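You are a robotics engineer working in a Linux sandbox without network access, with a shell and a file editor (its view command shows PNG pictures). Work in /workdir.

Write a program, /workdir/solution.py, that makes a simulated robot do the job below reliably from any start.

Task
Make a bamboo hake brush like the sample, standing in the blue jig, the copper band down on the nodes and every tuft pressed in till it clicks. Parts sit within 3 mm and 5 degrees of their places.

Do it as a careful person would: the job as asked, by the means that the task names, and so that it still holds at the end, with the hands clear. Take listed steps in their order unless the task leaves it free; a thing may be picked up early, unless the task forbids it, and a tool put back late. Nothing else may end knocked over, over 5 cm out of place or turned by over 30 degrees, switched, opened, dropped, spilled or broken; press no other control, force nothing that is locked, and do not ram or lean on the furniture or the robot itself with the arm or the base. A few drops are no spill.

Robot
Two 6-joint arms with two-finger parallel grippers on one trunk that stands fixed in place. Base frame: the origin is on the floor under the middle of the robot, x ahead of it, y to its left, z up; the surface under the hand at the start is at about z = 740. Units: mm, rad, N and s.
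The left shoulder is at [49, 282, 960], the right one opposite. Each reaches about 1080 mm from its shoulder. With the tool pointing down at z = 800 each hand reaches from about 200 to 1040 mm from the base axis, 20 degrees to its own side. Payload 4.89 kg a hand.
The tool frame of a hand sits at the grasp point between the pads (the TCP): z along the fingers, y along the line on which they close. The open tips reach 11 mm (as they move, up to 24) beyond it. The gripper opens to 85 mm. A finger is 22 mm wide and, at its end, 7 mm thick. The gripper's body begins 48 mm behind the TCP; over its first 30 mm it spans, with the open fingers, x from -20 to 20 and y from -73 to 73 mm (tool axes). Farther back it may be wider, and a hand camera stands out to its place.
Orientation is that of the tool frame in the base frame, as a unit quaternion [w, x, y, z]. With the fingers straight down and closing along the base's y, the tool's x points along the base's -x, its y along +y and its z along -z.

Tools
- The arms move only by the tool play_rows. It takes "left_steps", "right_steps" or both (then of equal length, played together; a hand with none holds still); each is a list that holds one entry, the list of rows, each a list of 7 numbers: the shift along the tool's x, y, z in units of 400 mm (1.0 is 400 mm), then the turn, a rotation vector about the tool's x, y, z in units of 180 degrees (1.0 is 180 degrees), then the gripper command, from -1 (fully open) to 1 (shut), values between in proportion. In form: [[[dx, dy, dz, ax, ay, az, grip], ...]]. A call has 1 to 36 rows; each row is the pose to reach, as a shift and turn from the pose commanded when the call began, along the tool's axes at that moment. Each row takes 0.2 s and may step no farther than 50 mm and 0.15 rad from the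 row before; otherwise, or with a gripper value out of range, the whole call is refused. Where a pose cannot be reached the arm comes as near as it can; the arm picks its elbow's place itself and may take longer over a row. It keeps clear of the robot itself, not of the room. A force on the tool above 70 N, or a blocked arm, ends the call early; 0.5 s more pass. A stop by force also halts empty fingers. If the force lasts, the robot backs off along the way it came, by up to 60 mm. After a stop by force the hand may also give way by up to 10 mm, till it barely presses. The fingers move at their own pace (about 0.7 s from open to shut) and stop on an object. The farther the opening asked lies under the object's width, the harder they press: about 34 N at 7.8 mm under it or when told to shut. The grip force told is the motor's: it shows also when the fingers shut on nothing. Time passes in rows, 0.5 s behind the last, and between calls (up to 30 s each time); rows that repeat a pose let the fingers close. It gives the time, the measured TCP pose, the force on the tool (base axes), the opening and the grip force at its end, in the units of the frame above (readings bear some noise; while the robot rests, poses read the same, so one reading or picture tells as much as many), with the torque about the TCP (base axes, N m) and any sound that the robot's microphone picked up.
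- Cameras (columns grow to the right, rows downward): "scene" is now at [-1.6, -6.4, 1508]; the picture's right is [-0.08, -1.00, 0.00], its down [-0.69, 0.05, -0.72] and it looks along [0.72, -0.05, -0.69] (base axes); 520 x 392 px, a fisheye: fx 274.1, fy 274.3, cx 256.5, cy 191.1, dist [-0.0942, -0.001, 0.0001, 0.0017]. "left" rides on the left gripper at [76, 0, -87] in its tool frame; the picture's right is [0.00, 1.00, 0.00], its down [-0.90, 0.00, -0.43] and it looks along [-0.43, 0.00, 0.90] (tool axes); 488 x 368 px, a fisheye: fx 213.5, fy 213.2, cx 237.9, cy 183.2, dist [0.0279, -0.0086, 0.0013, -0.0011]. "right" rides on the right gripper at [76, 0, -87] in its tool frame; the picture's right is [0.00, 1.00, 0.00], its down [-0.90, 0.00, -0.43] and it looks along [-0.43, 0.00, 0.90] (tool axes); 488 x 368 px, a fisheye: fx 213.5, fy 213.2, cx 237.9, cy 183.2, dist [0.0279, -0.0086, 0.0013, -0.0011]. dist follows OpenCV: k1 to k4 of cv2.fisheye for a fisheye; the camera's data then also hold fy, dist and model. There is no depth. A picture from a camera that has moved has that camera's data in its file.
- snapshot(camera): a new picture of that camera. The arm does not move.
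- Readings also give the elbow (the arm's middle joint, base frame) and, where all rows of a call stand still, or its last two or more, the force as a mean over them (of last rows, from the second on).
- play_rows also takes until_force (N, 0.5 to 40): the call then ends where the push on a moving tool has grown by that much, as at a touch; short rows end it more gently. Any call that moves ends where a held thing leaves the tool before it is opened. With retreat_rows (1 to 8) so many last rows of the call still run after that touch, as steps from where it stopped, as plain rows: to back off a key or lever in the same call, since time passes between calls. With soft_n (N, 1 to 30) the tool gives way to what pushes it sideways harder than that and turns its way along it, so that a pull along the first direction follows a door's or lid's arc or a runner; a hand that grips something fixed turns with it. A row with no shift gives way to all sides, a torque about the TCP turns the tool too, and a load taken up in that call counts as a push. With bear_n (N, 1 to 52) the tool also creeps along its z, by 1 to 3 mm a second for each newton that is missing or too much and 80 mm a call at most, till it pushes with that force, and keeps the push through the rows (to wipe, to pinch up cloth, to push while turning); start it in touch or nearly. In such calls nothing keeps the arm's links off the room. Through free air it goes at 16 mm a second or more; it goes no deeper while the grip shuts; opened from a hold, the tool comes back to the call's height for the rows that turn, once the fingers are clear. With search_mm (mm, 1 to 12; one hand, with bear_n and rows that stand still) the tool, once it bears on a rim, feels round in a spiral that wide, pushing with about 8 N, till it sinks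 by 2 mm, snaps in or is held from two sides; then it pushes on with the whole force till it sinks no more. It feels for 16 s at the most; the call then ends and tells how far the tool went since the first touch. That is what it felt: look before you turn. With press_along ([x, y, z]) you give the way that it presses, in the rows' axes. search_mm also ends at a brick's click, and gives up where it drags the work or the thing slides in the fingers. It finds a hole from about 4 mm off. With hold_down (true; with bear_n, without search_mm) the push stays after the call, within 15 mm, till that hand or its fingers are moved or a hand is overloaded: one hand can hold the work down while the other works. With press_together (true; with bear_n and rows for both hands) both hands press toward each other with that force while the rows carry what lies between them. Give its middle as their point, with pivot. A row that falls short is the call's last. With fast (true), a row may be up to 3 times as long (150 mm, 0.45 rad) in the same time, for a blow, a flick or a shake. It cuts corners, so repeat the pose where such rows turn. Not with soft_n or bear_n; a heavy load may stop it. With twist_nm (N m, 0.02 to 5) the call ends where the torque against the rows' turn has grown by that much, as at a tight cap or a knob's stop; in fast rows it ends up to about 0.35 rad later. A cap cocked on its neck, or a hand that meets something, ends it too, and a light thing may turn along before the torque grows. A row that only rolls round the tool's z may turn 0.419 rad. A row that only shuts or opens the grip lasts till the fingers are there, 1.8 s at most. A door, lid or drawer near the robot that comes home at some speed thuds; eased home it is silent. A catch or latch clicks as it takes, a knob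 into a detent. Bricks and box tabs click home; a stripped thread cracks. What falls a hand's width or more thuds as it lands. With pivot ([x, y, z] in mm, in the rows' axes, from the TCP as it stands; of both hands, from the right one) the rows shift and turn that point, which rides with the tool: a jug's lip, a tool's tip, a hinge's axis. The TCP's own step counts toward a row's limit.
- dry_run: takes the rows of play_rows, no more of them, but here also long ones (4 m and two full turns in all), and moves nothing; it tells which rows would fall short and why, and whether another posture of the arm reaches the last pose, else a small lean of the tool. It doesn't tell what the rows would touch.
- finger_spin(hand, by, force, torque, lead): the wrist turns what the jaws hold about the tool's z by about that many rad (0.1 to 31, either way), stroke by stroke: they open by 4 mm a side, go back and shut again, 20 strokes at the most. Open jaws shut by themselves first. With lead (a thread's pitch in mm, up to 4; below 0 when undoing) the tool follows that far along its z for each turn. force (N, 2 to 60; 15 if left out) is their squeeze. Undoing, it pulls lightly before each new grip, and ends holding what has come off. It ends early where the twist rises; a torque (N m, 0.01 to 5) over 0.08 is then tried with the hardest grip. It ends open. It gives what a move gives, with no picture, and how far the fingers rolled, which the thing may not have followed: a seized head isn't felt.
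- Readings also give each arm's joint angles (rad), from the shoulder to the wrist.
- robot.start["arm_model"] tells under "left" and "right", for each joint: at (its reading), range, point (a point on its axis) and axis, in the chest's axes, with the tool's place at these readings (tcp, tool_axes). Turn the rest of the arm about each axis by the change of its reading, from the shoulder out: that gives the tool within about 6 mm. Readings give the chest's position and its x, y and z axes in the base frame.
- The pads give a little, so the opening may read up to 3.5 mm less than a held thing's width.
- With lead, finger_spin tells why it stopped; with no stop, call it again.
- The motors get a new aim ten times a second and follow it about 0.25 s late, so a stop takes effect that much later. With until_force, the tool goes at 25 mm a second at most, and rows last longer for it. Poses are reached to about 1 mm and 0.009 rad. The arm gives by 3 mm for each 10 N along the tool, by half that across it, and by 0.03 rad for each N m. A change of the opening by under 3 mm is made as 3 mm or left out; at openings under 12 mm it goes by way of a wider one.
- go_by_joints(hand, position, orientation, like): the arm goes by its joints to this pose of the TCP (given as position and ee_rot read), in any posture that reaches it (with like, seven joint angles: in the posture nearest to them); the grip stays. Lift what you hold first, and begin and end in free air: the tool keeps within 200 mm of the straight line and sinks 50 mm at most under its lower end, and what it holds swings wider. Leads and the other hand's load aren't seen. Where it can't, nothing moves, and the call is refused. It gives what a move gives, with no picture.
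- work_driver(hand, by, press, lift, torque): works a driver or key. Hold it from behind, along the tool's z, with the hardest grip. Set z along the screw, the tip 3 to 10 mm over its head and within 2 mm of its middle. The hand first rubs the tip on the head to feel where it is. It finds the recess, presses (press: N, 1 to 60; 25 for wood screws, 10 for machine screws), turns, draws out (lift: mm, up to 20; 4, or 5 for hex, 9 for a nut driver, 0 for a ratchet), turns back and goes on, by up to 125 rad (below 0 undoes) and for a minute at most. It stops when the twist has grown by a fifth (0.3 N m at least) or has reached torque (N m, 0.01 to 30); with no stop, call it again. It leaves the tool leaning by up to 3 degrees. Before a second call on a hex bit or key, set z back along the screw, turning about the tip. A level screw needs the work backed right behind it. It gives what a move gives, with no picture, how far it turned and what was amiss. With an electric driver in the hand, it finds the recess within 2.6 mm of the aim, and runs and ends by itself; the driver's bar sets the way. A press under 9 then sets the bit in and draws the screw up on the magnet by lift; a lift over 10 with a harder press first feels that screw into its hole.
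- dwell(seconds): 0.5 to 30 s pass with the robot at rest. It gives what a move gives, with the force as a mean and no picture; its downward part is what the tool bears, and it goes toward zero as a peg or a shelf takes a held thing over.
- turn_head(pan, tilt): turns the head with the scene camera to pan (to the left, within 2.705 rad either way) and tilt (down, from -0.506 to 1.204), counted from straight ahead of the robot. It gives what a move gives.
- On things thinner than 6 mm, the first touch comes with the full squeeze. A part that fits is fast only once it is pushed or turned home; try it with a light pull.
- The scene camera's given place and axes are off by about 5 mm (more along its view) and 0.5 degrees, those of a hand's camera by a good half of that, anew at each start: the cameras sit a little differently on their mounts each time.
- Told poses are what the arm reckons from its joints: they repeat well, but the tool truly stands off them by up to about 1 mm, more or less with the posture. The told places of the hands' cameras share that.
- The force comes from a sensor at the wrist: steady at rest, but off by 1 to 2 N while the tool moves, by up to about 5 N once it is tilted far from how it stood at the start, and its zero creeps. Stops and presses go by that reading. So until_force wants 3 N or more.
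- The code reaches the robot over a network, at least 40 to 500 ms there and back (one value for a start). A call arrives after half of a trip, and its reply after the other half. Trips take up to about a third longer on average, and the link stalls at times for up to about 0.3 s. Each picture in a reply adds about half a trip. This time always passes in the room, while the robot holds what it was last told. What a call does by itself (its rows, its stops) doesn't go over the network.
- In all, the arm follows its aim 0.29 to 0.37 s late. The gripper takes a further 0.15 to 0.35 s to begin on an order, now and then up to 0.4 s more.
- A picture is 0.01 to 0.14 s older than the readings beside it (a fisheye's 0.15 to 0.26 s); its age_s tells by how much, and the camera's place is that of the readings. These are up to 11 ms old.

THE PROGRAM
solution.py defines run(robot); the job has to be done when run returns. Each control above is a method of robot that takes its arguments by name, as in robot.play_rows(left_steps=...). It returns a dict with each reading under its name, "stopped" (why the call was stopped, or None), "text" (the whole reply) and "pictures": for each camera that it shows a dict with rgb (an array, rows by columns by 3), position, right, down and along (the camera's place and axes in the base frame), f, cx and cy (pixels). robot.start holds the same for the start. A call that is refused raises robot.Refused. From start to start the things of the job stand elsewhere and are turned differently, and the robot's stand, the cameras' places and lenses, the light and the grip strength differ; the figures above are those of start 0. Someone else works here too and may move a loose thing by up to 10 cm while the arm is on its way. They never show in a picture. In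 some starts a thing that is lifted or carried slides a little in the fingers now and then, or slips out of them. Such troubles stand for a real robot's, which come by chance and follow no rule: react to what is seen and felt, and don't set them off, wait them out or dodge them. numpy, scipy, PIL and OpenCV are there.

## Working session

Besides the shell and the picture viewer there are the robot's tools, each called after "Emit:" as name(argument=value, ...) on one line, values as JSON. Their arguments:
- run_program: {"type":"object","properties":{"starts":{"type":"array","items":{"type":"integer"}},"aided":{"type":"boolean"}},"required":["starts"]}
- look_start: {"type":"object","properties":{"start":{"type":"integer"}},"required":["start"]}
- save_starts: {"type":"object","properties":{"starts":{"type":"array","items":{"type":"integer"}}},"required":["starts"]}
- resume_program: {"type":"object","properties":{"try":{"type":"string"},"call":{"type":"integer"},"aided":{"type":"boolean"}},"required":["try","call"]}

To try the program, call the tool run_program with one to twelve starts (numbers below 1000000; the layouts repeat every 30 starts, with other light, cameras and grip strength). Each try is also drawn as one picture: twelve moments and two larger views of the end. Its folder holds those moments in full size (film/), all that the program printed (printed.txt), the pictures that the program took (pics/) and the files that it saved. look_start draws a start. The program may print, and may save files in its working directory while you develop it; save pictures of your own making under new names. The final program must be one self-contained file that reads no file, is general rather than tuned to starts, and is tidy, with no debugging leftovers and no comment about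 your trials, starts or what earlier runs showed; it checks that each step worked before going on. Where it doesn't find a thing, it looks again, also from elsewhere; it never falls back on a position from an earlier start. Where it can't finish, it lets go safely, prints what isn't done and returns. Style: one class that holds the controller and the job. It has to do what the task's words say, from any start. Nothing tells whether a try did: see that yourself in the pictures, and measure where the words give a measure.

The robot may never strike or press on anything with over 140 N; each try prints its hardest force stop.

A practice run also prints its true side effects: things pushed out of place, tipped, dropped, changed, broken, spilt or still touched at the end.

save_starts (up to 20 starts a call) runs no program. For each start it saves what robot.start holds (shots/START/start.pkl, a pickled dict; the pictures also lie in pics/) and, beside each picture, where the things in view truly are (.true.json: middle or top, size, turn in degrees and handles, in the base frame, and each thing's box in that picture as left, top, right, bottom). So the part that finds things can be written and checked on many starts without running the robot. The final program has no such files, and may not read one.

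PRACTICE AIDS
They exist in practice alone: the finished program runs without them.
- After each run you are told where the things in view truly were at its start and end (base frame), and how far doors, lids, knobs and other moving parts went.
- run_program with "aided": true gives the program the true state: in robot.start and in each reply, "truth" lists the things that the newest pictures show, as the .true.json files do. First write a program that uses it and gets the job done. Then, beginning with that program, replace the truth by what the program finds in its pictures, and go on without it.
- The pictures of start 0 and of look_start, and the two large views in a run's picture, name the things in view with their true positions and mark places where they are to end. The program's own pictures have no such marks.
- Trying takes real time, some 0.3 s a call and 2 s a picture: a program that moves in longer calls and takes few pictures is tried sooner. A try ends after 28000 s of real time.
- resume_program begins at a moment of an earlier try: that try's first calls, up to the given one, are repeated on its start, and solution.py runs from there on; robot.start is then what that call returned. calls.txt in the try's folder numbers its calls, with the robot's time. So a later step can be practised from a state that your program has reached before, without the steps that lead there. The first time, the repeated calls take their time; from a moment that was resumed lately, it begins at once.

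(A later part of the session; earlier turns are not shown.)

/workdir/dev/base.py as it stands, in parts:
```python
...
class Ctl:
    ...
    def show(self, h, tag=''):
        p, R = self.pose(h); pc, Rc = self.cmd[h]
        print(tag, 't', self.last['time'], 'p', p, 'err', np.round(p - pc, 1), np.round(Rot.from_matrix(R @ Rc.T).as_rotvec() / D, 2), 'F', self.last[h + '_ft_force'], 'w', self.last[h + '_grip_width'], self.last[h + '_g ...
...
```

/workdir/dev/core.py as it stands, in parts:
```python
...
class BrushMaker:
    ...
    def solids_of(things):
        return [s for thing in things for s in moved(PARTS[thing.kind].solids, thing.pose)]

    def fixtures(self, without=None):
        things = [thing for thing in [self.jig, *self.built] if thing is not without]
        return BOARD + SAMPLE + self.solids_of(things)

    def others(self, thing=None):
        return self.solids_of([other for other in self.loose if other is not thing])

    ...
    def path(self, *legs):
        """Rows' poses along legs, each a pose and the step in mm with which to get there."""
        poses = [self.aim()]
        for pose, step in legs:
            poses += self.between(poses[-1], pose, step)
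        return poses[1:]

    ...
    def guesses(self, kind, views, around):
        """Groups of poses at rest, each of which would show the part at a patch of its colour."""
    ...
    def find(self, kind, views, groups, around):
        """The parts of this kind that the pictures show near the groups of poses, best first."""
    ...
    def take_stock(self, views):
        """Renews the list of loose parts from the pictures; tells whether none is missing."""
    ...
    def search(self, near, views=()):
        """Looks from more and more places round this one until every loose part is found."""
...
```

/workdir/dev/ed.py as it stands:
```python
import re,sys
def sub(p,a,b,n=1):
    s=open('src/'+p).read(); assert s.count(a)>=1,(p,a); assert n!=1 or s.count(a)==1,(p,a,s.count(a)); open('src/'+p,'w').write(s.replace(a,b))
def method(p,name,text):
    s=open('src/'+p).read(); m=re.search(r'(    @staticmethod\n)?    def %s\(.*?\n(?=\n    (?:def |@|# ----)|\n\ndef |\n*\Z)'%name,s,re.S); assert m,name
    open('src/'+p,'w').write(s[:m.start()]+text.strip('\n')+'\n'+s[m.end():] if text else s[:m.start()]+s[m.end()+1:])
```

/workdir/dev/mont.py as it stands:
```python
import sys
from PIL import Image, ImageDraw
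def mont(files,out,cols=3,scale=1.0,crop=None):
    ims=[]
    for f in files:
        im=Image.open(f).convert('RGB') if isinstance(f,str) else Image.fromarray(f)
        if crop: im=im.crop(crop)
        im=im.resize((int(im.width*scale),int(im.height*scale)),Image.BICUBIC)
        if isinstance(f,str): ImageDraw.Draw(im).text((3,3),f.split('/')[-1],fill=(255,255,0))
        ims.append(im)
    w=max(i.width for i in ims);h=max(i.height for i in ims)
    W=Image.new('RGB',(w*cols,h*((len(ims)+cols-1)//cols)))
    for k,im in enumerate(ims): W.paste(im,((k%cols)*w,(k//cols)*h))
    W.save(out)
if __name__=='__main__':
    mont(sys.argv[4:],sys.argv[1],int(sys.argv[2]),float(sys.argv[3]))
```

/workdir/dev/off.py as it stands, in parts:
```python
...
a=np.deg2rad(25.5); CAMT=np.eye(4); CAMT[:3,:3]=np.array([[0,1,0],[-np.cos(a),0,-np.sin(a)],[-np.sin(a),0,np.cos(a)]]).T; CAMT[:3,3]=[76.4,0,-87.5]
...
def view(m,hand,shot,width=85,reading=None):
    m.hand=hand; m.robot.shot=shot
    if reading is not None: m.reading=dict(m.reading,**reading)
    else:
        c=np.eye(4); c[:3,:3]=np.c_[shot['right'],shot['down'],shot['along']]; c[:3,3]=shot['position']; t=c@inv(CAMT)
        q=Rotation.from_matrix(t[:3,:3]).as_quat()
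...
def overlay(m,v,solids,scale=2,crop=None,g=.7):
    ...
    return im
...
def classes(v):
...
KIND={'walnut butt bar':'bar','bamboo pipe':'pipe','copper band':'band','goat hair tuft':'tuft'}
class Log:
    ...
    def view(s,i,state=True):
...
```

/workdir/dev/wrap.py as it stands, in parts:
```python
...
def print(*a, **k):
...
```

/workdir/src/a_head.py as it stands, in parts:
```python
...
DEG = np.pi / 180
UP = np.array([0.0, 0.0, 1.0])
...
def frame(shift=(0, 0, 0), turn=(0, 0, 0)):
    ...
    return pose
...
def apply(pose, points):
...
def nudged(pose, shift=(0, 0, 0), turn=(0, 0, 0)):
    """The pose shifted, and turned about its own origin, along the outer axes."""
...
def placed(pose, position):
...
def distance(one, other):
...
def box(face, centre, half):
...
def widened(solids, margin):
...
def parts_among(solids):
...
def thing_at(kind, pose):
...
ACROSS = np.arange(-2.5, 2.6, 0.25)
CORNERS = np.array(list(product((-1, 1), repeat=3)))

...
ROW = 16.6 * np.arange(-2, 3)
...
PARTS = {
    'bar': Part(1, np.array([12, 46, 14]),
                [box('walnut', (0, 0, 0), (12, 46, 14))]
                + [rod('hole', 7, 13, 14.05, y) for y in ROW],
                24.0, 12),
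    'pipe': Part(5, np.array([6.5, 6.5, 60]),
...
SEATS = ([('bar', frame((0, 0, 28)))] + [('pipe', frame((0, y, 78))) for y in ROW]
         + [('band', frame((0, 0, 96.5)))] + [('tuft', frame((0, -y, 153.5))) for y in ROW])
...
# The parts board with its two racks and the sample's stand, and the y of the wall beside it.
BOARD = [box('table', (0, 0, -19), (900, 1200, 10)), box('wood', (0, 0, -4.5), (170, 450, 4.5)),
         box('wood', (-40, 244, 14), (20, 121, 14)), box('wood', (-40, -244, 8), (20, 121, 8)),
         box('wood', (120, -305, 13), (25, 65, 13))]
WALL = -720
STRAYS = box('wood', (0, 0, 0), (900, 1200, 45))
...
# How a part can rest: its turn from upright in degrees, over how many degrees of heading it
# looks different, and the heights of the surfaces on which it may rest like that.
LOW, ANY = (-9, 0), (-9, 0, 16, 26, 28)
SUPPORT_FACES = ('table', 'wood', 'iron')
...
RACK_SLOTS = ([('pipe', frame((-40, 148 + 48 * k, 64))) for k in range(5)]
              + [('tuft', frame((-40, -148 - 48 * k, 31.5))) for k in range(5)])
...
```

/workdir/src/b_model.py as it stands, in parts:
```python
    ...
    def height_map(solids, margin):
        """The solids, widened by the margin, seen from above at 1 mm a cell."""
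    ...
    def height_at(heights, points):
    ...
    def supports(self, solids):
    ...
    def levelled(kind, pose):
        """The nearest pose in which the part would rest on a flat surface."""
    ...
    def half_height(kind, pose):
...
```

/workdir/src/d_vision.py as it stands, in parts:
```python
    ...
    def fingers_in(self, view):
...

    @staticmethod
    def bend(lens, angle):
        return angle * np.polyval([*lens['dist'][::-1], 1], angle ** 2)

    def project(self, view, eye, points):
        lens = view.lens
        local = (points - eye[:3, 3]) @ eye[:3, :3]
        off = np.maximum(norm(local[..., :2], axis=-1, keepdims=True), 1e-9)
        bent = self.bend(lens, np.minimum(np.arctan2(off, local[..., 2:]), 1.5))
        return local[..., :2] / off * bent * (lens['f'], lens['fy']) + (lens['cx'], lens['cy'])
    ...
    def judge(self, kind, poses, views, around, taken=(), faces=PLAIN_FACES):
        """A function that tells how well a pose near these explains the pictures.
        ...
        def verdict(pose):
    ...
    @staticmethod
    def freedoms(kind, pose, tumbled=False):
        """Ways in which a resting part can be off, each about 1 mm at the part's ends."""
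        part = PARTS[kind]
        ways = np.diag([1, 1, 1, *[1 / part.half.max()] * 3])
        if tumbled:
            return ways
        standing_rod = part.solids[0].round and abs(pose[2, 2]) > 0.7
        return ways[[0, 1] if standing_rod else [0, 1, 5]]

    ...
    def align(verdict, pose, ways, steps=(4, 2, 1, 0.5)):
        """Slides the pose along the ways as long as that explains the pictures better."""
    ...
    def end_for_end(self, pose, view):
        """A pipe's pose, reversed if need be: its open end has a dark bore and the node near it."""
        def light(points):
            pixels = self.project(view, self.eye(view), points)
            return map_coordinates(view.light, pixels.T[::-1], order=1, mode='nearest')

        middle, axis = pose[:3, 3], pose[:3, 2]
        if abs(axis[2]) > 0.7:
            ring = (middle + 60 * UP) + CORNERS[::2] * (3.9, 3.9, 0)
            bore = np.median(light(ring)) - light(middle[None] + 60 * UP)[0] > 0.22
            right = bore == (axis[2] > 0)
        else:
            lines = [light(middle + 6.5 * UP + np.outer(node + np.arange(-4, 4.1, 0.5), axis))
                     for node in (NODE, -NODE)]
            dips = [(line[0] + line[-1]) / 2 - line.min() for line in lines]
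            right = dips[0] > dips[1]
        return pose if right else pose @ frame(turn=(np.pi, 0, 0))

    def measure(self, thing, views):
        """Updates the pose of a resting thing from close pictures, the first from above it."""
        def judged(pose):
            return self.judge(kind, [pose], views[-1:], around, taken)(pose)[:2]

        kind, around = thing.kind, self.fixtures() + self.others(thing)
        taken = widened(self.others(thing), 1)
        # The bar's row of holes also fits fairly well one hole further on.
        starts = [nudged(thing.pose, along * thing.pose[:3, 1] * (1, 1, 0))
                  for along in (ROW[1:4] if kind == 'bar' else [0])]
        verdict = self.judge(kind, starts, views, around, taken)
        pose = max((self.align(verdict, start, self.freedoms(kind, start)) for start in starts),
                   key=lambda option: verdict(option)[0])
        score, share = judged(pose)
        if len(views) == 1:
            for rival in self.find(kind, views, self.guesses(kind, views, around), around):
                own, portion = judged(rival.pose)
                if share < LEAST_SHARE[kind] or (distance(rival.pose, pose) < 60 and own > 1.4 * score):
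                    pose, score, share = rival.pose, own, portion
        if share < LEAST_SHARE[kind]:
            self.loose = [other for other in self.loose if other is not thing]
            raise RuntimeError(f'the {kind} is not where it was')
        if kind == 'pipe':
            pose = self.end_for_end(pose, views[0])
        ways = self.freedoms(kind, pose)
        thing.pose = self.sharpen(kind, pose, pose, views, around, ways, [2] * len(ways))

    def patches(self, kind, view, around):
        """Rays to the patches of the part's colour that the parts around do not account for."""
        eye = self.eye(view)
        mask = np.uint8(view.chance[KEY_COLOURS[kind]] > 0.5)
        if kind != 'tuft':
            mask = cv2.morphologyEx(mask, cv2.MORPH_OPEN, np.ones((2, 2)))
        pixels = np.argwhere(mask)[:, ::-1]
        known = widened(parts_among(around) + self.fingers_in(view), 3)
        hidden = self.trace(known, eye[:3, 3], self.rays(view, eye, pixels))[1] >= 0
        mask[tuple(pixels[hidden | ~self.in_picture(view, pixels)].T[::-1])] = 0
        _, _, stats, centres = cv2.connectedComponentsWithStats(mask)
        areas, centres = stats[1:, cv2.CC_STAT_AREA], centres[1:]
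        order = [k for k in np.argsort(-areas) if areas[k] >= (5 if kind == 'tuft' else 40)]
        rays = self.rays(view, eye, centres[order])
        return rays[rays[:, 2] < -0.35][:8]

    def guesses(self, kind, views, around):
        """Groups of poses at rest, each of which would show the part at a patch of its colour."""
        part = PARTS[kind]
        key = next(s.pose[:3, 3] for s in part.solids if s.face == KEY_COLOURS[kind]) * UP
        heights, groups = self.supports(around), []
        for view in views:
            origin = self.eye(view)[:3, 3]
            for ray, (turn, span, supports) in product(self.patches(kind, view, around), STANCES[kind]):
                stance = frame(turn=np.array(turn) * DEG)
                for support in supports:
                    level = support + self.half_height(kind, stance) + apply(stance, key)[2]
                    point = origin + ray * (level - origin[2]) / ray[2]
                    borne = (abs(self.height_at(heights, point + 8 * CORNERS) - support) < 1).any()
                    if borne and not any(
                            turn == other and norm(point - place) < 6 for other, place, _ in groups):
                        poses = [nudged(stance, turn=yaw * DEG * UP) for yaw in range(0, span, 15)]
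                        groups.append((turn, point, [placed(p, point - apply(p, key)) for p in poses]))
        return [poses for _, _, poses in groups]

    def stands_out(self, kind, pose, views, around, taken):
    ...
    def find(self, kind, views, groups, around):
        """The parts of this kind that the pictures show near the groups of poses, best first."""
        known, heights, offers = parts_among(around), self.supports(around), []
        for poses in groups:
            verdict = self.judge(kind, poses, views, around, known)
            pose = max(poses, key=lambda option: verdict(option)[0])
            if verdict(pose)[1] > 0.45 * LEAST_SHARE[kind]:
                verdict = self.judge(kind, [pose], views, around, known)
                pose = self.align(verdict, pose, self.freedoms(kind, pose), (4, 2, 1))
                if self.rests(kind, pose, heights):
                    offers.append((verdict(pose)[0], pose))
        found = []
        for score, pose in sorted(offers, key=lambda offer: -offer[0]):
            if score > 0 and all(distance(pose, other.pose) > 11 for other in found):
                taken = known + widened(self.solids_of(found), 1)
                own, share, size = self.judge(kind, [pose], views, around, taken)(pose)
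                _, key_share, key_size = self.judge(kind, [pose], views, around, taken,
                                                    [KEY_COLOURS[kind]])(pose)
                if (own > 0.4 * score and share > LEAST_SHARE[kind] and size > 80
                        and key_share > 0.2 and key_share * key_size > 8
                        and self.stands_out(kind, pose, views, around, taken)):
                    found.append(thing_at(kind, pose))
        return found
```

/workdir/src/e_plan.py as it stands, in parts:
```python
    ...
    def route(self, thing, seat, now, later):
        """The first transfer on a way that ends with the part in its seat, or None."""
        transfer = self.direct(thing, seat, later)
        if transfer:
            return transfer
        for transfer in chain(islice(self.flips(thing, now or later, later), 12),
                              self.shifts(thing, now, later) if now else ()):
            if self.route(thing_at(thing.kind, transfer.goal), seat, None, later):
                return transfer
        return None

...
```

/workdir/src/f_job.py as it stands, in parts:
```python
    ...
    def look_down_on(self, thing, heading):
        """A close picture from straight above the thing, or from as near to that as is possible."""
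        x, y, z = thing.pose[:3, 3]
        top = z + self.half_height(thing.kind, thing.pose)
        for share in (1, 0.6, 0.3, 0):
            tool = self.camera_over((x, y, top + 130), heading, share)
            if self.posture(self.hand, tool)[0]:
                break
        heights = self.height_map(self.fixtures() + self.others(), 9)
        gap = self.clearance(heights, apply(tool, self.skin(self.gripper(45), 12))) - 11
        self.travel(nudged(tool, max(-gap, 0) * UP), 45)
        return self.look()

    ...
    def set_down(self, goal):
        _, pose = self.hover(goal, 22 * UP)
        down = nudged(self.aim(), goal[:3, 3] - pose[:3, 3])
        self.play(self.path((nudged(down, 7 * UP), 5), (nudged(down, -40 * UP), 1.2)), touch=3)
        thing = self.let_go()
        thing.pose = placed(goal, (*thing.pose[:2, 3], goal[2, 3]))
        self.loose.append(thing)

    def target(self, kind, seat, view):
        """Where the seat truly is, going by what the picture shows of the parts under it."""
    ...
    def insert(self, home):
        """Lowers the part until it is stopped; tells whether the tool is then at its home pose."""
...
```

```bash
cd /workdir; export OMP_NUM_THREADS=1 OPENBLAS_NUM_THREADS=1; cp -r src dev/src_run17; grep -n "supports\|rests\|tumbled\|SUPPORT_FACES" src/*.py dev/t*.py | cut -c1-150; python3 - <<'E'
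import sys; sys.path.insert(0,'dev')
from ed import *
method('b_model.py','supports','')
method('b_model.py','rests','''
    def settled(self, kind, pose, heights):
        """How the part comes to rest here: in a hole made for it, flat, or with one end propped up."""
        level, half = self.levelled(kind, pose), PARTS[kind].half
        if any(name == kind and distance(pose, place) < 5 for name, place in RACK_SLOTS + SEATS):
            return level
        ahead, under = level[:3, half.argmax()] * (1, 1, 0), self.half_height(kind, level)
        along = np.linspace(-1, 1, 31) * (half.max() - 4.5)
        cos, sin = np.cos(TILTS)[:, None], np.sin(TILTS)[:, None]
        keel = level[:3, 3] + (along * cos + under * sin)[..., None] * ahead
        lifts = (self.height_at(heights, keel) - along * sin + under * cos).max(1)
        tilted = nudged(level, turn=TILTS[lifts.argmin()] * np.cross(ahead, UP))
        return placed(tilted, (*level[:2, 3], lifts.min()))
''')
sub('a_head.py','''CORNERS = np''','''TILTS = np.arange(-36, 37) * DEG
CORNERS = np''')
sub('a_head.py','''# looks different, and the heights of the surfaces on which it may rest like that.
LOW, ANY = (-9, 0), (-9, 0, 16, 26, 28)''','''# looks different, and at about which heights it may rest like that.
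LOW, ANY = (-9, 0), (-9, 0, 13, 26, 40)''')
method('d_vision.py','freedoms','''
    @staticmethod
    def freedoms(kind, pose):
        """Ways in which a resting part can be off, each about 1 mm at the part's ends."""
        part = PARTS[kind]
        ways = np.diag([1, 1, 1, *[1 / part.half.max()] * 3])
        standing_rod = part.solids[0].round and abs(pose[2, 2]) > 0.7
        return ways[[0, 1] if standing_rod else [0, 1, 5]]
''')
sub('d_vision.py','''    @staticmethod
    def contours(''','''    def align_at_rest(self, kind, verdict, pose, heights):
        """The resting pose near this one that explains the pictures best."""
        pose = self.align(lambda trial: verdict(self.settled(kind, trial, heights)), pose,
                          self.freedoms(kind, pose))
        return self.settled(kind, pose, heights)

    @staticmethod
    def contours(''')
sub('d_vision.py','''        verdict = self.judge(kind, starts, views, around, taken)
        pose = max((self.align(verdict, start, self.freedoms(kind, start)) for start in starts),
''','''        verdict, heights = self.judge(kind, starts, views, around, taken), self.height_map(around, 0)
        pose = max((self.align_at_rest(kind, verdict, start, heights) for start in starts),
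''')
sub('d_vision.py','heights, groups = self.supports(around), []','heights, groups = self.height_map(around, 0), []')
sub('d_vision.py','''                    borne = (abs(self.height_at(heights, point + 8 * CORNERS) - support) < 1).any()
                    if borne and not any(
                            turn == other and norm(point - place) < 6 for other, place, _ in groups):
                        poses = [nudged(stance, turn=yaw * DEG * UP) for yaw in range(0, span, 15)]
                        groups.append((turn, point, [placed(p, point - apply(p, key)) for p in poses]))
        return [poses for _, _, poses in groups]
''','''                    if any(turn == other and norm(point - place) < 6 for other, place, _ in groups):
                        continue
                    poses = [nudged(stance, turn=yaw * DEG * UP) for yaw in range(0, span, 15)]
                    rests = [self.settled(kind, placed(p, point - apply(p, key)), heights) for p in poses]
                    groups.append((turn, point, [p for p in rests if norm(apply(p, key) - point) < 7.5]))
        return [poses for _, _, poses in groups if poses]
''')
sub('d_vision.py','parts_among(around), self.supports(around), []','parts_among(around), self.height_map(around, 0), []')
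sub('d_vision.py','''                pose = self.align(verdict, pose, self.freedoms(kind, pose), (4, 2, 1))
                if self.rests(kind, pose, heights):
                    offers.append((verdict(pose)[0], pose))
''','''                pose = self.align_at_rest(kind, verdict, pose, heights)
                offers.append((verdict(pose)[0], pose))
''')
sub('d_vision.py','''            ring = (middle + 60 * UP) + CORNERS[::2] * (3.9, 3.9, 0)
            bore = np.median(light(ring)) - light(middle[None] + 60 * UP)[0] > 0.22
            right = bore == (axis[2] > 0)
''','''            rim, bore = (light(middle + 60 * UP + CORNERS[::2] * (out, out, 0)) for out in (3.9, 2))
            right = (np.median(rim) - bore.min() > 0.22) == (axis[2] > 0)
''')
sub('d_vision.py','pose @ frame(turn=(np.pi, 0, 0))','pose @ frame(turn=(0, np.pi, 0))')
sub('e_plan.py','self.route(thing_at(thing.kind, transfer.goal), seat, None, later):','self.route(thing_at(thing.kind, self.levelled(thing.kind, transfer.goal)), seat, None, later):')
sub('f_job.py','''        thing.pose = placed(goal, (*thing.pose[:2, 3], goal[2, 3]))
        self.loose.append(thing)

''','''        thing.pose = placed(self.levelled(thing.kind, goal), (*thing.pose[:2, 3], goal[2, 3]))
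        self.loose.append(thing)

''')
sub('f_job.py','''        """A close picture from straight above the thing, or from as near to that as is possible."""''','''        """A close picture from above the thing; an upright pipe needs some of its side to show."""''')
sub('f_job.py','for share in (1, 0.6, 0.3, 0):','for share in (1, 0.6, 0.3, 0)[int(top - z > 55):]:')
E
cat dev/t9.py
```

```text
src/a_head.py:99:    return [solid for solid in solids if solid.face not in SUPPORT_FACES]
src/a_head.py:165:SUPPORT_FACES = ('table', 'wood', 'iron')
src/b_model.py:66:    def supports(self, solids):
src/b_model.py:67:        return self.height_map([solid for solid in solids if solid.face in SUPPORT_FACES], 0)
src/b_model.py:69:    def rests(self, kind, pose, heights):
src/d_vision.py:144:    def freedoms(kind, pose, tumbled=False):
src/d_vision.py:148:        if tumbled:
src/d_vision.py:346:        heights, groups = self.supports(around), []
src/d_vision.py:349:            for ray, (turn, span, supports) in product(self.patches(kind, view, around), STANCES[kind]):
src/d_vision.py:351:                for support in supports:
src/d_vision.py:372:        known, heights, offers = parts_among(around), self.supports(around), []
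src/d_vision.py:379:                if self.rests(kind, pose, heights):
from off import *
from multiprocessing import Pool
def one(d):
    run='%d:%s'%(int(d[5:8]),d.split('start')[1]); L=Log(run); m=L.m
    if len(L.views)<13: return ''
    ids=[e['id'] for e in L.views if e['by']=='look_from' and not e['loose'] and not e['built'] and e['id']<15]+[e['id'] for e in L.views if e['by']=='calibrate'][::4]
    V=[L.view(i) for i in sorted(ids)]; m.loose=[]; m.built=[]; t=time.process_time(); ok=m.take_stock(V); t=time.process_time()-t
    T={(q['name'],tuple(q['centre'])):q for i in ids for q in L.views[i]['truth'] or [] if q['name'] in KIND}; out=[]; worst=0; used=set()
    for th in m.loose:
        p=(m.board['left']@th.pose)[:3,3]; k=min((k for k in T if KIND[k[0]]==th.kind),key=lambda k:norm(p-k[1])); e=norm(p-k[1]); used.add(k)
        if e>4: out.append('%s %s off %.0f'%(th.kind,th.pose[:3,3],e))
        else: worst=max(worst,e)
    return '%s %s %.1fs worst %.1f %s missed %s'%(run,ok,t,worst,out,[(KIND[k[0]],np.array(k[1])-m.board['left'][:3,3]) for k in T if k not in used])
if __name__=='__main__':
    for r in Pool(2).imap(one,sorted(sum([glob.glob('runs/%03d_start*'%int(a)) for a in sys.argv[1:]],[]))): print(r)
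```

```bash
cd /workdir; export OMP_NUM_THREADS=1 OPENBLAS_NUM_THREADS=1; cat > dev/t36.py <<'E'
# replay of the take_stock calls after troubles (first 3 of each series)
from off import *
from multiprocessing import Pool
def one(d):
    run='%d:%s'%(int(d[5:8]),d.split('start')[1]); L=Log(run); m=L.m; out=[]; n=99; series=0
    for line in open(d+'/log.txt'):
        if line.startswith('Trouble'): n=0; series+=1
        g=re.search(r'stock (\w+) views (\[.*\])',line)
        if not g or n>int(os.environ.get('DEEP',1)) or series>int(os.environ.get('SER',4)): continue
        n+=1; ids=eval(g[2]); V=[L.view(i) for i in ids]; old=list(m.loose); t=time.process_time(); ok=m.take_stock(V); t=time.process_time()-t
        T={(q['name'],tuple(q['centre'])):q for i in ids for q in L.views[i]['truth'] or [] if q['name'] in KIND}; s=[]
        for th in m.loose:
            if any(th is o for o in old): continue
            p=(m.board[V[-1].hand]@th.pose)[:3,3]; c=[k for k in T if KIND[k[0]]==th.kind]
            k=min(c,key=lambda k:norm(p-k[1])) if c else None; e=p-k[1] if k else np.ones(3)*99; tilt=np.rad2deg(np.arccos(np.clip(th.pose[2,2],-1,1)))
            if norm(e)>4 or 3<tilt%90<87: s.append('%s %s off %s tilt %.0f/%s'%(th.kind,th.pose[:3,3].round(),e.round(),tilt,k and T[k]['tilt']))
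        if s or not ok or g[1]=='False': out.append('%s %s was %s now %s %.1fs %s'%(run,ids,g[1],ok,t,s))
        if ok: n=99
    return '\n'.join(out)
if __name__=='__main__':
    for r in Pool(2).imap(one,sorted(sum([glob.glob('runs/%03d_start%s'%(int(a.split(':')[0]),(a.split(':')+['*'])[1])) for a in sys.argv[1:]],[]))):
        if r: print(r)
E
python3 dev/t36.py 17; python3 dev/t9.py 17 14
```

```text
17:15 [20, 21] was False now False 1.0s ['pipe [ 103. -301.   32.] off [ 144. -498.  -32.] tilt 90/0']
17:17 [20, 21] was False now False 1.0s []
17:17 [20, 21, 22] was False now False 1.7s []
17:17 [59, 60] was True now True 0.9s ['pipe [ 13. 115.  22.] off [-1. -2.  0.] tilt 74/75']
17:17 [65, 66] was False now True 0.9s ['pipe [ 10. 128.  14.] off [-4. 12. -7.] tilt 98/75']
17:3 [34, 35] was False now False 0.7s []
17:3 [34, 35, 36] was False now False 1.1s []
17:3 [45, 46] was False now False 0.5s []
17:3 [45, 46, 47] was True now True 1.1s ['pipe [287. 370.  -2.] off [-3.  7. -2.] tilt 90/89']
17:5 [31, 32] was True now True 0.6s ['pipe [-16.  74.  32.] off [ 2. 16. -1.] tilt 72/88']
17:6 [37, 38] was True now True 0.6s ['pipe [101. 140.   7.] off [ 3. -3. -2.] tilt 90/89']
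17:6 [61, 62] was True now True 0.7s ['tuft [-64.   8.   7.] off [ -6.  -0. -12.] tilt 90/124']
17:6 [75, 76] was True now True 0.6s ['tuft [-57.   3.  10.] off [ 1.  2. -8.] tilt 81/121']
17:9 [28, 29] was False now False 1.6s ['pipe [-55. -73.  15.] off [-0. -1.  1.] tilt 82/82']
17:9 [28, 29, 30] was True now True 1.8s ['pipe [-55. -73.  15.] off [-0. -1.  1.] tilt 82/82']
17:9 [46, 47] was True now True 0.5s ['pipe [-65. -45.   7.] off [-11.  27.  -8.] tilt 90/82']
14:17 True 8.1s worst 3.7 [] missed []
14:20 True 13.6s worst 1.7 [] missed []
14:21 True 10.6s worst 3.2 [] missed []
14:22 True 9.5s worst 2.3 [] missed []
14:23 True 9.1s worst 2.5 [] missed []
14:24 True 9.9s worst 2.3 [] missed []
14:25 True 8.0s worst 2.4 [] missed []
14:27 True 9.1s worst 2.0 [] missed []
14:28 True 7.1s worst 1.5 [] missed []
14:29 True 6.5s worst 2.9 [] missed []
17:12 True 13.9s worst 2.0 [] missed []
17:14 True 10.1s worst 1.7 [] missed []
17:15 True 9.5s worst 2.9 [] missed []
17:17 True 8.9s worst 3.9 [] missed []
17:20 True 13.0s worst 2.5 [] missed []
17:3 True 11.0s worst 1.8 [] missed []
17:4 True 8.6s worst 2.1 [] missed []
17:5 True 10.0s worst 1.3 [] missed []
17:6 True 12.5s worst 1.9 [] missed []
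17:9 True 10.4s worst 3.0 ['tuft [ -38.5 -341.    31.5] off 5', 'tuft [ -63.88 -370.44   24.5 ] off 4'] missed []
```

```bash
cd /workdir; export OMP_NUM_THREADS=1 OPENBLAS_NUM_THREADS=1; cat > dev/t37.py <<'E'
# all candidates that find() accepts in search pictures, with the true parts removed from the list: phantoms against true ones
from off import *
from multiprocessing import Pool
def one(a):
    run,ids,kind=a; L=Log(run); m=L.m; V=[L.view(i) for i in ids]; out=[]
    m.loose=[t for t in m.loose if t.kind!=kind]; around=m.fixtures()+m.others()
    T=[q for i in ids for q in L.views[i]['truth'] or [] if KIND.get(q['name'])==kind]
    found=m.find(kind,V,m.guesses(kind,V,around),around)
    for th in found:
        p=(m.board[V[-1].hand]@th.pose)[:3,3]; e=min([norm(p-q['centre']) for q in T]+[999])
        known=parts_among(around); sc,sh,sz=m.judge(kind,[th.pose],V,around,known)(th.pose)
        each=[m.judge(kind,[th.pose],[v],around,known)(th.pose)[1:] for v in V]
        out.append((run,ids,kind,e,th.pose,sh,sz,each))
    return out
if __name__=='__main__':
    J=[]
    for d in sorted(glob.glob('runs/017_start*')):
        run='17:'+d.split('start')[1]; S=[eval(g) for g in re.findall(r'stock \w+ views (\[.*\])',open(d+'/log.txt').read())][1:]
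        J+=[(run,ids,k) for ids in S[:70:(1 if len(S)>30 else 2)] for k in sys.argv[1:]]
    R=sum(Pool(2).map(one,J),[]); pickle.dump(R,open('dev/t37.pkl','wb'))
    for k in sys.argv[1:]:
        A=np.array([r[5:7] for r in R if r[2]==k and r[3]<12]); print(k,'true',len(A),np.percentile(A,[0,5,20,50],axis=0).T)
        for r in R:
            if r[2]==k and r[3]>=12: print('  ',r[0],r[1],'e %.0f'%r[3],r[4][:3,3].round(),'z %.2f'%r[4][2,2],'sh %.2f sz %.0f'%r[5:7],[(round(float(a),2),int(b)) for a,b in r[7]])
E
time python3 dev/t37.py pipe
```

```text
pipe true 68 [[  0.56   0.75   0.85   0.91]
 [178.   323.9  513.6  909.  ]]
   17:12 [49, 50] e 252 [ -42. -275.   23.] z 0.00 sh 0.75 sz 885 [(0.78, 304), (0.74, 581)]
   17:15 [20, 21] e 519 [ 103. -301.   32.] z 0.00 sh 0.63 sz 390 [(0.7, 337), (0.2, 53)]
   17:15 [35, 36] e 283 [ 102. -293.   32.] z 0.00 sh 0.68 sz 516 [(0.53, 141), (0.74, 375)]
   17:17 [20, 21, 22] e 38 [-59. 281.  34.] z 0.17 sh 0.69 sz 796 [(0.52, 8), (0.33, 308), (0.92, 480)]
   17:17 [20, 21, 22] e 44 [-62. 226.  33.] z 0.34 sh 0.64 sz 998 [(0.82, 78), (0.23, 380), (0.91, 540)]
   17:17 [20, 21, 22] e 31 [-45. 345.  34.] z 0.00 sh 0.59 sz 584 [(0.0, 0), (0.42, 208), (0.69, 376)]
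   17:17 [21, 22, 23, 24] e 42 [-15. 286.  30.] z -0.34 sh 0.56 sz 1095 [(0.87, 157), (0.24, 600), (0.97, 338), (0.0, 0)]
   17:17 [23, 24, 25, 26] e 32 [-33. 253.  34.] z 0.00 sh 0.73 sz 729 [(0.7, 612), (0.0, 0), (0.0, 0), (0.9, 117)]
   17:17 [24, 25, 26, 27] e 31 [-35. 238.  34.] z 0.00 sh 0.78 sz 414 [(0.0, 0), (0.17, 2), (0.92, 138), (0.72, 274)]
   17:17 [26, 27, 28, 29] e 30 [-36. 248.  34.] z 0.00 sh 0.81 sz 547 [(0.96, 125), (0.74, 275), (0.99, 8), (0.81, 139)]
   17:17 [31, 32, 33, 34] e 22 [-19. 245.  60.] z 1.00 sh 0.69 sz 1244 [(0.63, 470), (0.0, 0), (0.65, 170), (0.74, 604)]
   17:17 [31, 32, 33, 34] e 31 [-31. 243.  34.] z 0.00 sh 0.59 sz 1748 [(0.61, 892), (0.0, 0), (0.69, 156), (0.54, 700)]
   17:17 [32, 33, 34, 35] e 32 [-20. 245.  88.] z 1.00 sh 0.77 sz 1322 [(0.0, 0), (0.59, 176), (0.76, 748), (0.86, 398)]
   17:17 [32, 33, 34, 35] e 25 [-64. 351.  60.] z 1.00 sh 0.58 sz 647 [(0.0, 0), (0.19, 59), (0.77, 412), (0.26, 176)]
   17:17 [33, 34, 35, 36] e 30 [-20. 245.  88.] z 1.00 sh 0.77 sz 1322 [(0.59, 176), (0.76, 748), (0.86, 398), (0.0, 0)]
   17:17 [33, 34, 35, 36] e 29 [-64. 351.  60.] z 1.00 sh 0.58 sz 647 [(0.19, 59), (0.77, 412), (0.26, 176), (0.0, 0)]
   17:17 [34, 35, 36, 37] e 28 [-23. 245.  88.] z 1.00 sh 0.80 sz 1138 [(0.76, 724), (0.85, 414), (0.0, 0), (0.0, 0)]
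   17:17 [34, 35, 36, 37] e 32 [-68. 352.  60.] z 1.00 sh 0.62 sz 580 [(0.76, 412), (0.25, 168), (0.0, 0), (0.0, 0)]
   17:17 [35, 36, 37, 38] e 36 [-55. 275.  34.] z 0.00 sh 0.57 sz 1288 [(0.35, 576), (0.0, 0), (0.0, 0), (0.75, 712)]
   17:17 [39, 40, 41, 42] e 45 [-15. 263.  31.] z -0.41 sh 0.73 sz 780 [(0.97, 444), (0.0, 0), (0.02, 60), (0.5, 276)]
   17:17 [39, 40, 41, 42] e 39 [-19. 207.  34.] z -0.22 sh 0.79 sz 540 [(0.97, 432), (0.0, 0), (0.05, 108), (0.0, 0)]
   17:17 [39, 40, 41, 42] e 56 [-21. 153.  35.] z 0.00 sh 0.73 sz 605 [(0.95, 436), (0.0, 0), (0.17, 169), (0.0, 0)]
   17:17 [40, 41, 42, 43] e 65 [ 21. 322.  60.] z 1.00 sh 0.57 sz 933 [(0.0, 0), (0.0, 0), (0.44, 632), (0.86, 301)]
   17:17 [41, 42, 43, 44] e 62 [ 21. 322.  60.] z 1.00 sh 0.57 sz 933 [(0.0, 0), (0.44, 632), (0.86, 301), (0.0, 0)]
   17:17 [42, 43, 44, 45] e 63 [ 22. 322.  60.] z 1.00 sh 0.56 sz 922 [(0.42, 624), (0.86, 298), (0.0, 0), (0.0, 0)]
   17:17 [43, 44, 45, 46] e 240 [-78. 577.  51.] z 1.00 sh 0.72 sz 404 [(0.73, 400), (0.0, 0), (0.0, 0), (0.0, 4)]
   17:17 [59, 60] e 243 [ -42. -266.   23.] z 0.00 sh 0.60 sz 234 [(0.54, 5), (0.6, 229)]
   17:17 [65, 66] e 14 [ 10. 128.  14.] z -0.14 sh 0.94 sz 454 [(0.97, 149), (0.93, 305)]
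   17:17 [65, 66, 67] e 14 [ 10. 128.  14.] z -0.14 sh 0.94 sz 454 [(0.97, 149), (0.93, 305), (0.0, 0)]
   17:17 [74, 75, 76, 77] e 257 [ -44. -280.   23.] z 0.00 sh 0.58 sz 235 [(0.0, 0), (0.0, 0), (0.0, 0), (0.58, 235)]
   17:17 [75, 76, 77, 78] e 244 [ -42. -266.   23.] z 0.00 sh 0.59 sz 232 [(0.0, 0), (0.0, 0), (0.59, 222), (0.57, 10)]
   17:17 [87, 88, 89, 90] e 23 [  2. 100.  34.] z -0.02 sh 0.64 sz 281 [(0.63, 160), (0.0, 0), (0.66, 121), (0.0, 0)]
   17:17 [89, 90, 91, 92] e 41 [ 16. 154.   7.] z 0.00 sh 0.73 sz 222 [(0.72, 106), (0.0, 0), (0.73, 116), (0.0, 0)]
   17:17 [98, 99, 100] e 249 [ -43. -272.   23.] z 0.00 sh 0.59 sz 232 [(0.0, 0), (0.0, 0), (0.59, 232)]
   17:17 [98, 99, 100, 101] e 249 [ -43. -272.   23.] z 0.00 sh 0.59 sz 232 [(0.0, 0), (0.0, 0), (0.59, 232), (0.0, 0)]
   17:17 [99, 100, 101, 102] e 246 [ -42. -269.   23.] z 0.00 sh 0.60 sz 226 [(0.0, 0), (0.6, 221), (0.62, 5), (0.0, 0)]
   17:17 [100, 101, 102, 103] e 246 [ -42. -269.   23.] z 0.00 sh 0.60 sz 226 [(0.6, 221), (0.62, 5), (0.0, 0), (0.0, 0)]
   17:17 [112, 113, 114, 115] e 33 [ 24. 144.   7.] z 0.00 sh 0.80 sz 244 [(0.72, 121), (0.88, 123), (0.0, 0), (0.0, 0)]
   17:20 [16, 17] e 41 [-61. 164.  34.] z 0.50 sh 0.75 sz 661 [(0.88, 488), (0.39, 173)]
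   17:20 [16, 17] e 40 [-56. 217.  34.] z 0.00 sh 0.61 sz 980 [(0.64, 648), (0.55, 332)]
   17:20 [16, 17] e 31 [-43. 249.  34.] z 0.00 sh 0.62 sz 821 [(0.52, 594), (0.89, 227)]
   17:3 [34, 35, 36, 37] e 13 [285. 375.  -2.] z 0.00 sh 0.56 sz 589 [(0.54, 284), (0.0, 0), (0.64, 256), (0.27, 49)]
   17:5 [31, 32] e 16 [-16.  74.  32.] z 0.31 sh 0.81 sz 1512 [(0.82, 996), (0.78, 516)]
   17:6 [37, 38] e 227 [ -40. -250.   23.] z 0.00 sh 0.59 sz 346 [(0.46, 22), (0.6, 324)]
   17:6 [75, 76] e 247 [ -42. -271.   23.] z 0.00 sh 0.55 sz 886 [(0.56, 307), (0.55, 579)]
   17:9 [16, 17] e 51 [-64. 370.  31.] z 0.39 sh 0.84 sz 569 [(0.7, 105), (0.87, 464)]
   17:9 [16, 17] e 43 [-60. 223.  34.] z 0.36 sh 0.64 sz 1004 [(0.92, 532), (0.31, 472)]
   17:9 [16, 17] e 33 [-20. 207.  88.] z 1.00 sh 0.60 sz 1350 [(0.58, 832), (0.63, 518)]
real	1m37.785s
user	2m37.415s
sys	0m2.371s
```

```bash
cd /workdir; export OMP_NUM_THREADS=1 OPENBLAS_NUM_THREADS=1; python3 - <<'E'
import sys; sys.path.insert(0,'dev')
from ed import *
sub('d_vision.py','''        # The bar's row of holes also fits fairly well one hole further on.
        starts = [nudged(thing.pose, along * thing.pose[:3, 1] * (1, 1, 0))
                  for along in (ROW[1:4] if kind == 'bar' else [0])]
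''','''        # A lying part also fits fairly well further along itself, above all the bar with its holes.
        ahead = thing.pose[:3, PARTS[kind].half.argmax()] * (1, 1, 0)
        starts = [nudged(thing.pose, along * ahead) for along in (ROW[1:4] if ahead.any() else [0])]
''')
sub('d_vision.py','''        known = widened(parts_among(around) + self.fingers_in(view), 3)
''','''        lookalikes = STANDS if kind == 'pipe' else []
        known = widened(parts_among(around) + self.fingers_in(view) + lookalikes, 3)
''')
sub('a_head.py','''BOARD = [box('table', (0, 0, -19), (900, 1200, 10)), box('wood', (0, 0, -4.5), (170, 450, 4.5)),
         box('wood', (-40, 244, 14), (20, 121, 14)), box('wood', (-40, -244, 8), (20, 121, 8)),
         box('wood', (120, -305, 13), (25, 65, 13))]
''','''STANDS = [box('wood', (-40, 244, 14), (20, 121, 14)), box('wood', (-40, -244, 8), (20, 121, 8)),
          box('wood', (120, -305, 13), (25, 65, 13))]
BOARD = [box('table', (0, 0, -19), (900, 1200, 10)), box('wood', (0, 0, -4.5), (170, 450, 4.5))] + STANDS
''')
E
cat > dev/t38.py <<'E'
# replay of measure events against the truth
from off import *
from multiprocessing import Pool
def one(d):
    run='%d:%s'%(int(d[5:8]),d.split('start')[1]); L=Log(run); m=L.m; out=[]; E=[]; last=None
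    for e in L.events:
        if e[0]!='measure': continue
        vs=[L.view(i) for i in e[4]]; th=min((t for t in m.loose if t.kind==e[1]),key=lambda t:distance(t.pose,e[2])); th.pose=e[2] if len(vs)==1 or last is None else last
        T=[q for i in e[4] for q in L.views[i]['truth'] or [] if KIND.get(q['name'])==e[1]]
        try: m.measure(th,vs); last=th.pose; ok=True
        except RuntimeError: ok=False; last=None
        def err(pose):
            p=(m.board[vs[-1].hand]@pose)[:3,3]; q=min(T,key=lambda q:norm(p-q['centre'])) if T else dict(centre=0*p,tilt=-1); return p-q['centre'],q['tilt']
        (d0,_),(d1,tilt)=err(e[3]),err(th.pose); E.append((norm(d0),norm(d1)))
        if not ok or norm(d1)>3 or norm(d0)>3: out.append('  %s %s %s old %s new %s tilt %.0f/%s'%(e[1],e[4],'' if ok else 'REFUTED',d0.round(),d1.round(),np.rad2deg(np.arccos(np.clip(th.pose[2,2],-1,1))),tilt))
    return '\n'.join(['%s n %d med %s'%(run,len(E),np.median(E,0))]+out)
if __name__=='__main__':
    for r in Pool(2).imap(one,sorted(sum([glob.glob('runs/%03d_start%s'%(int(a.split(':')[0]),(a.split(':')+['*'])[1])) for a in sys.argv[1:]],[]))): print(r)
E
python3 dev/t38.py 17
```

```text
17:12 n 30 med [0.64 0.64]
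17:14 n 36 med [0.69 0.69]
17:15 n 13 med [0.67 0.67]
17:17 n 27 med [1.52 1.52]
  pipe [64] REFUTED old [-89. 460.  30.] new [-89. 460.  30.] tilt 0/75
  pipe [93]  old [ -3.  17. -16.] new [-1. -4.  5.] tilt 82/75
  pipe [97]  old [  7.  33. -15.] new [  1. -14.   7.] tilt 99/75
  pipe [107] REFUTED old [ -42. -239.  -56.] new [ -42. -239.  -56.] tilt 90/0
  pipe [116]  old [ -5.  17. -15.] new [ 0. -7.  6.] tilt 81/75
  pipe [146]  old [ -4.  19. -15.] new [-1.  1.  6.] tilt 83/75
  pipe [147]  old [  4. -46.  11.] new [  1. -17.   7.] tilt 99/75
  pipe [148]  old [  4. -46.  11.] new [-0. -9.  6.] tilt 82/75
  pipe [160] REFUTED old [ -42. -239.  -56.] new [ -42. -239.  -56.] tilt 90/0
  pipe [169]  old [  0. -20. -15.] new [  1. -21.   4.] tilt 109/75
  pipe [170] REFUTED old [ 17.  29. -15.] new [ 17.  29. -15.] tilt 90/75
17:20 n 28 med [0.87 0.87]
17:3 n 39 med [1.05 1.05]
  bar [14]  old [ -0. -17.  -1.] new [ -0. -17.  -1.] tilt 0/0
  bar [16]  old [ -0. -16.  -1.] new [ -0. -16.  -1.] tilt 0/0
  bar [17]  old [ -0. -16.  -1.] new [ -0. -16.  -1.] tilt 0/0
  pipe [43, 44] REFUTED old [-0.  0. -0.] new [-0.  0. -0.] tilt 0/0
  pipe [51]  old [-2.  3. -2.] new [ 6. -5. -2.] tilt 90/89
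  pipe [51, 52]  old [-0.  0. -2.] new [ 6. -6. -2.] tilt 90/89
  pipe [56]  old [ 3. -2. -2.] new [ 2. -1. -2.] tilt 90/89
  pipe [56, 57]  old [ 2. -2. -2.] new [ 3. -2. -2.] tilt 90/89
17:4 n 30 med [0.77 0.77]
17:5 n 26 med [0.74 0.74]
  pipe [45] REFUTED old [ 1. -2. -0.] new [ 1. -2. -0.] tilt 0/0
  pipe [48] REFUTED old [ 1.  2. -0.] new [ 1.  2. -0.] tilt 0/0
  pipe [51] REFUTED old [ 1.  2. -0.] new [ 1.  2. -0.] tilt 0/0
  pipe [54] REFUTED old [ 1.  1. -0.] new [ 1.  1. -0.] tilt 0/0
  pipe [57] REFUTED old [ 0.  1. -0.] new [ 0.  1. -0.] tilt 0/0
  pipe [60] REFUTED old [ 0.  1. -0.] new [ 0.  1. -0.] tilt 0/0
  pipe [64] REFUTED old [ 1.  0. -0.] new [ 1.  0. -0.] tilt 0/0
  pipe [67] REFUTED old [ 0.  1. -0.] new [ 0.  1. -0.] tilt 0/0
17:6 n 44 med [0.78 0.78]
  pipe [45]  old [ 3. -4. -2.] new [ 3. -4. -2.] tilt 90/89
  pipe [45, 46]  old [ 2. -3. -2.] new [-1.  3. -2.] tilt 90/89
  tuft [72]  old [ -4.   1. -13.] new [ -4.   1. -13.] tilt 90/123
  tuft [73]  old [ -4.  -0. -13.] new [ -4.  -0. -13.] tilt 90/123
  tuft [73, 74]  old [ -4.  -0. -13.] new [-0. -2. -9.] tilt 78/123
  tuft [83]  old [ -2.   2. -11.] new [ -2.   2. -11.] tilt 90/121
  tuft [83, 84]  old [ -1.   2. -11.] new [ 2. -1. -7.] tilt 78/121
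17:9 n 23 med [0.86 0.86]
  pipe [43]  old [-13.  30.  -8.] new [-6. 15. -8.] tilt 90/82
```

```bash
cd /workdir; export OMP_NUM_THREADS=1 OPENBLAS_NUM_THREADS=1; sed -n 14,30p runs/017_start3/log.txt | cut -c1-180; grep -n "measure \[43" -B9 -A3 runs/017_start3/log.txt | cut -c1-180; cat > dev/t39.py <<'E'
from off import *
ims=[]
for a in sys.argv[1:]:
    r,ids=a.split('='); L=Log(r); m=L.m
    for i in map(int,ids.split(',')):
        v=L.view(i); im=overlay(m,v,m.solids_of(m.loose),1,(100,0,388,300)); cv2.putText(im,f'{r} {i}',(3,14),0,.5,(255,255,255)); ims.append(np.vstack([im,classes(v)[:300,100:388]]))
cv2.imwrite('v/a.png',np.hstack(ims)[...,::-1])
E
python3 dev/t39.py 17:3=14,17,43,44,51,52
```

```text
         tuft [ -53.13 -436.97   24.5 ] z[0. 0. 1.] y90.0  | est-true [ 2.2 -1.2 -0.9] yaw 41.0 tilt 0
         tuft [ -66.03 -382.8    24.5 ] z[0. 0. 1.] y90.0  | est-true [ 0.2 -0.1 -0.9] yaw 149.0 tilt 0
  89.9 #35 CHOOSE bar [156.79 -15.86  14.  ] z[0. 0. 1.] y87.5 right head 88 pitch -0 open 40.0 final cpu 0.0
 104.0 #37   measure [14] moved [ -0.21 -16.94   0.  ] [156.59 -32.79  14.  ] z[0. 0. 1.] y87.9  | est-true [ -0.1 -16.5  -1.4] yaw 88.0 tilt 0
 104.0 #37   picked False w 45.2 0.1 
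 104.0 #37 CHOOSE bar [156.59 -32.79  14.  ] z[0. 0. 1.] y87.9 right head 88 pitch -0 open 40.0 final cpu 0.0
 106.9 #39   measure [15] moved [ 0.45 16.58  0.  ] [157.04 -16.21  14.  ] z[0. 0. 1.] y88.2  | est-true [ 0.3  0.1 -1.4] yaw 88.0 tilt 0
 106.9 #39   picked False w 45.2 0.1 
 106.9 #39 CHOOSE bar [157.04 -16.21  14.  ] z[0. 0. 1.] y88.2 right head 88 pitch -0 open 40.0 final cpu 0.0
 110.1 #41   measure [16] moved [ -0.6  -16.38   0.  ] [156.44 -32.59  14.  ] z[0. 0. 1.] y87.9  | est-true [ -0.3 -16.3  -1.4] yaw 88.0 tilt 0
 110.1 #41   picked False w 45.2 0.0 
 110.1 #41 CHOOSE bar [156.44 -32.59  14.  ] z[0. 0. 1.] y87.9 right head 88 pitch -0 open 40.0 final cpu 0.0
 113.1 #43   measure [17] moved [0.01 0.3  0.  ] [156.46 -32.29  14.  ] z[0. 0. 1.] y88.1  | est-true [ -0.3 -16.   -1.4] yaw 88.0 tilt 0
 116.2 #45   measure [17, 18] moved [ 0.43 16.26  0.  ] [156.88 -16.02  14.  ] z[0. 0. 1.] y88.2  | est-true [ 0.1  0.2 -1.4] yaw 88.0 tilt 0
 116.2 #45   picked False w 40.0 0.0 
 116.2 #45 CHOOSE bar [156.88 -16.02  14.  ] z[0. 0. 1.] y88.2 right head 88 pitch -0 open 40.0 final cpu 0.0
 119.3 #47   measure [19] moved [-0.01 -0.22  0.  ] [156.88 -16.24  14.  ] z[0. 0. 1.] y88.0  | est-true [ 0.1  0.  -1.4] yaw 88.0 tilt 0
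126-         tuft [ -40.  -244.    31.5] z[0. 0. 1.] y90.0  | est-true [0.7 0.4 0.4] yaw -90.0 tilt 0
127-         tuft [ -78.17 -330.12   24.5 ] z[0. 0. 1.] y90.0  | est-true [0.8 0.1 0.4] yaw -63.0 tilt 0
128-         tuft [ -53.13 -436.97   24.5 ] z[0. 0. 1.] y90.0  | est-true [ 2.2 -0.6  0.4] yaw 41.0 tilt 0
129-         tuft [ -66.03 -382.8    24.5 ] z[0. 0. 1.] y90.0  | est-true [0.1 0.5 0.4] yaw 149.0 tilt 0
130-         pipe [-38. 342.  64.] z[0. 0. 1.] y90.0  | est-true [ 0.9  2.4 -0.1] yaw -90.0 tilt 0
131-         band [  77.32 -126.25    7.5 ] z[0. 0. 1.] y-156.4  | est-true [ 0.7 -0.5  0.4] yaw -156.0 tilt 0
132-         tuft [-84.05 -81.42  24.5 ] z[0. 0. 1.] y90.0  | est-true [ 1.2 -0.2  0.4] yaw -81.0 tilt 0
133-         pipe [-40. 340.  64.] z[0. 0. 1.] y90.0  | est-true [-1.1  0.4 -0.1] yaw -90.0 tilt 0
134- 302.5 #122 CHOOSE pipe [-40. 340.  64.] z[0. 0. 1.] y90.0 left head -105 pitch -0 open 28.8 final cpu 0.1
135: 311.5 #125   measure [43] moved [1.07 0.12 0.  ] [-38.93 340.12  64.  ] z[0. 0. 1.] y90.0  | est-true [-0.   0.5 -0.1] yaw -90.0 tilt 0
136: 314.2 #127   measure [43, 44] moved [0. 0. 0.] [-38.93 340.12  64.  ] z[0. 0. 1.] y90.0  | est-true [-0.   0.5 -0.1] yaw -90.0 tilt 0
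137-Trouble: the pipe is not where it was.
138- 322.8 #131 stock False views [45, 46] cpu 0.4
139-         tuft [ -40.  -244.    31.5] z[0. 0. 1.] y90.0  | est-true [0.7 0.4 0.4] yaw -90.0 tilt 0
```

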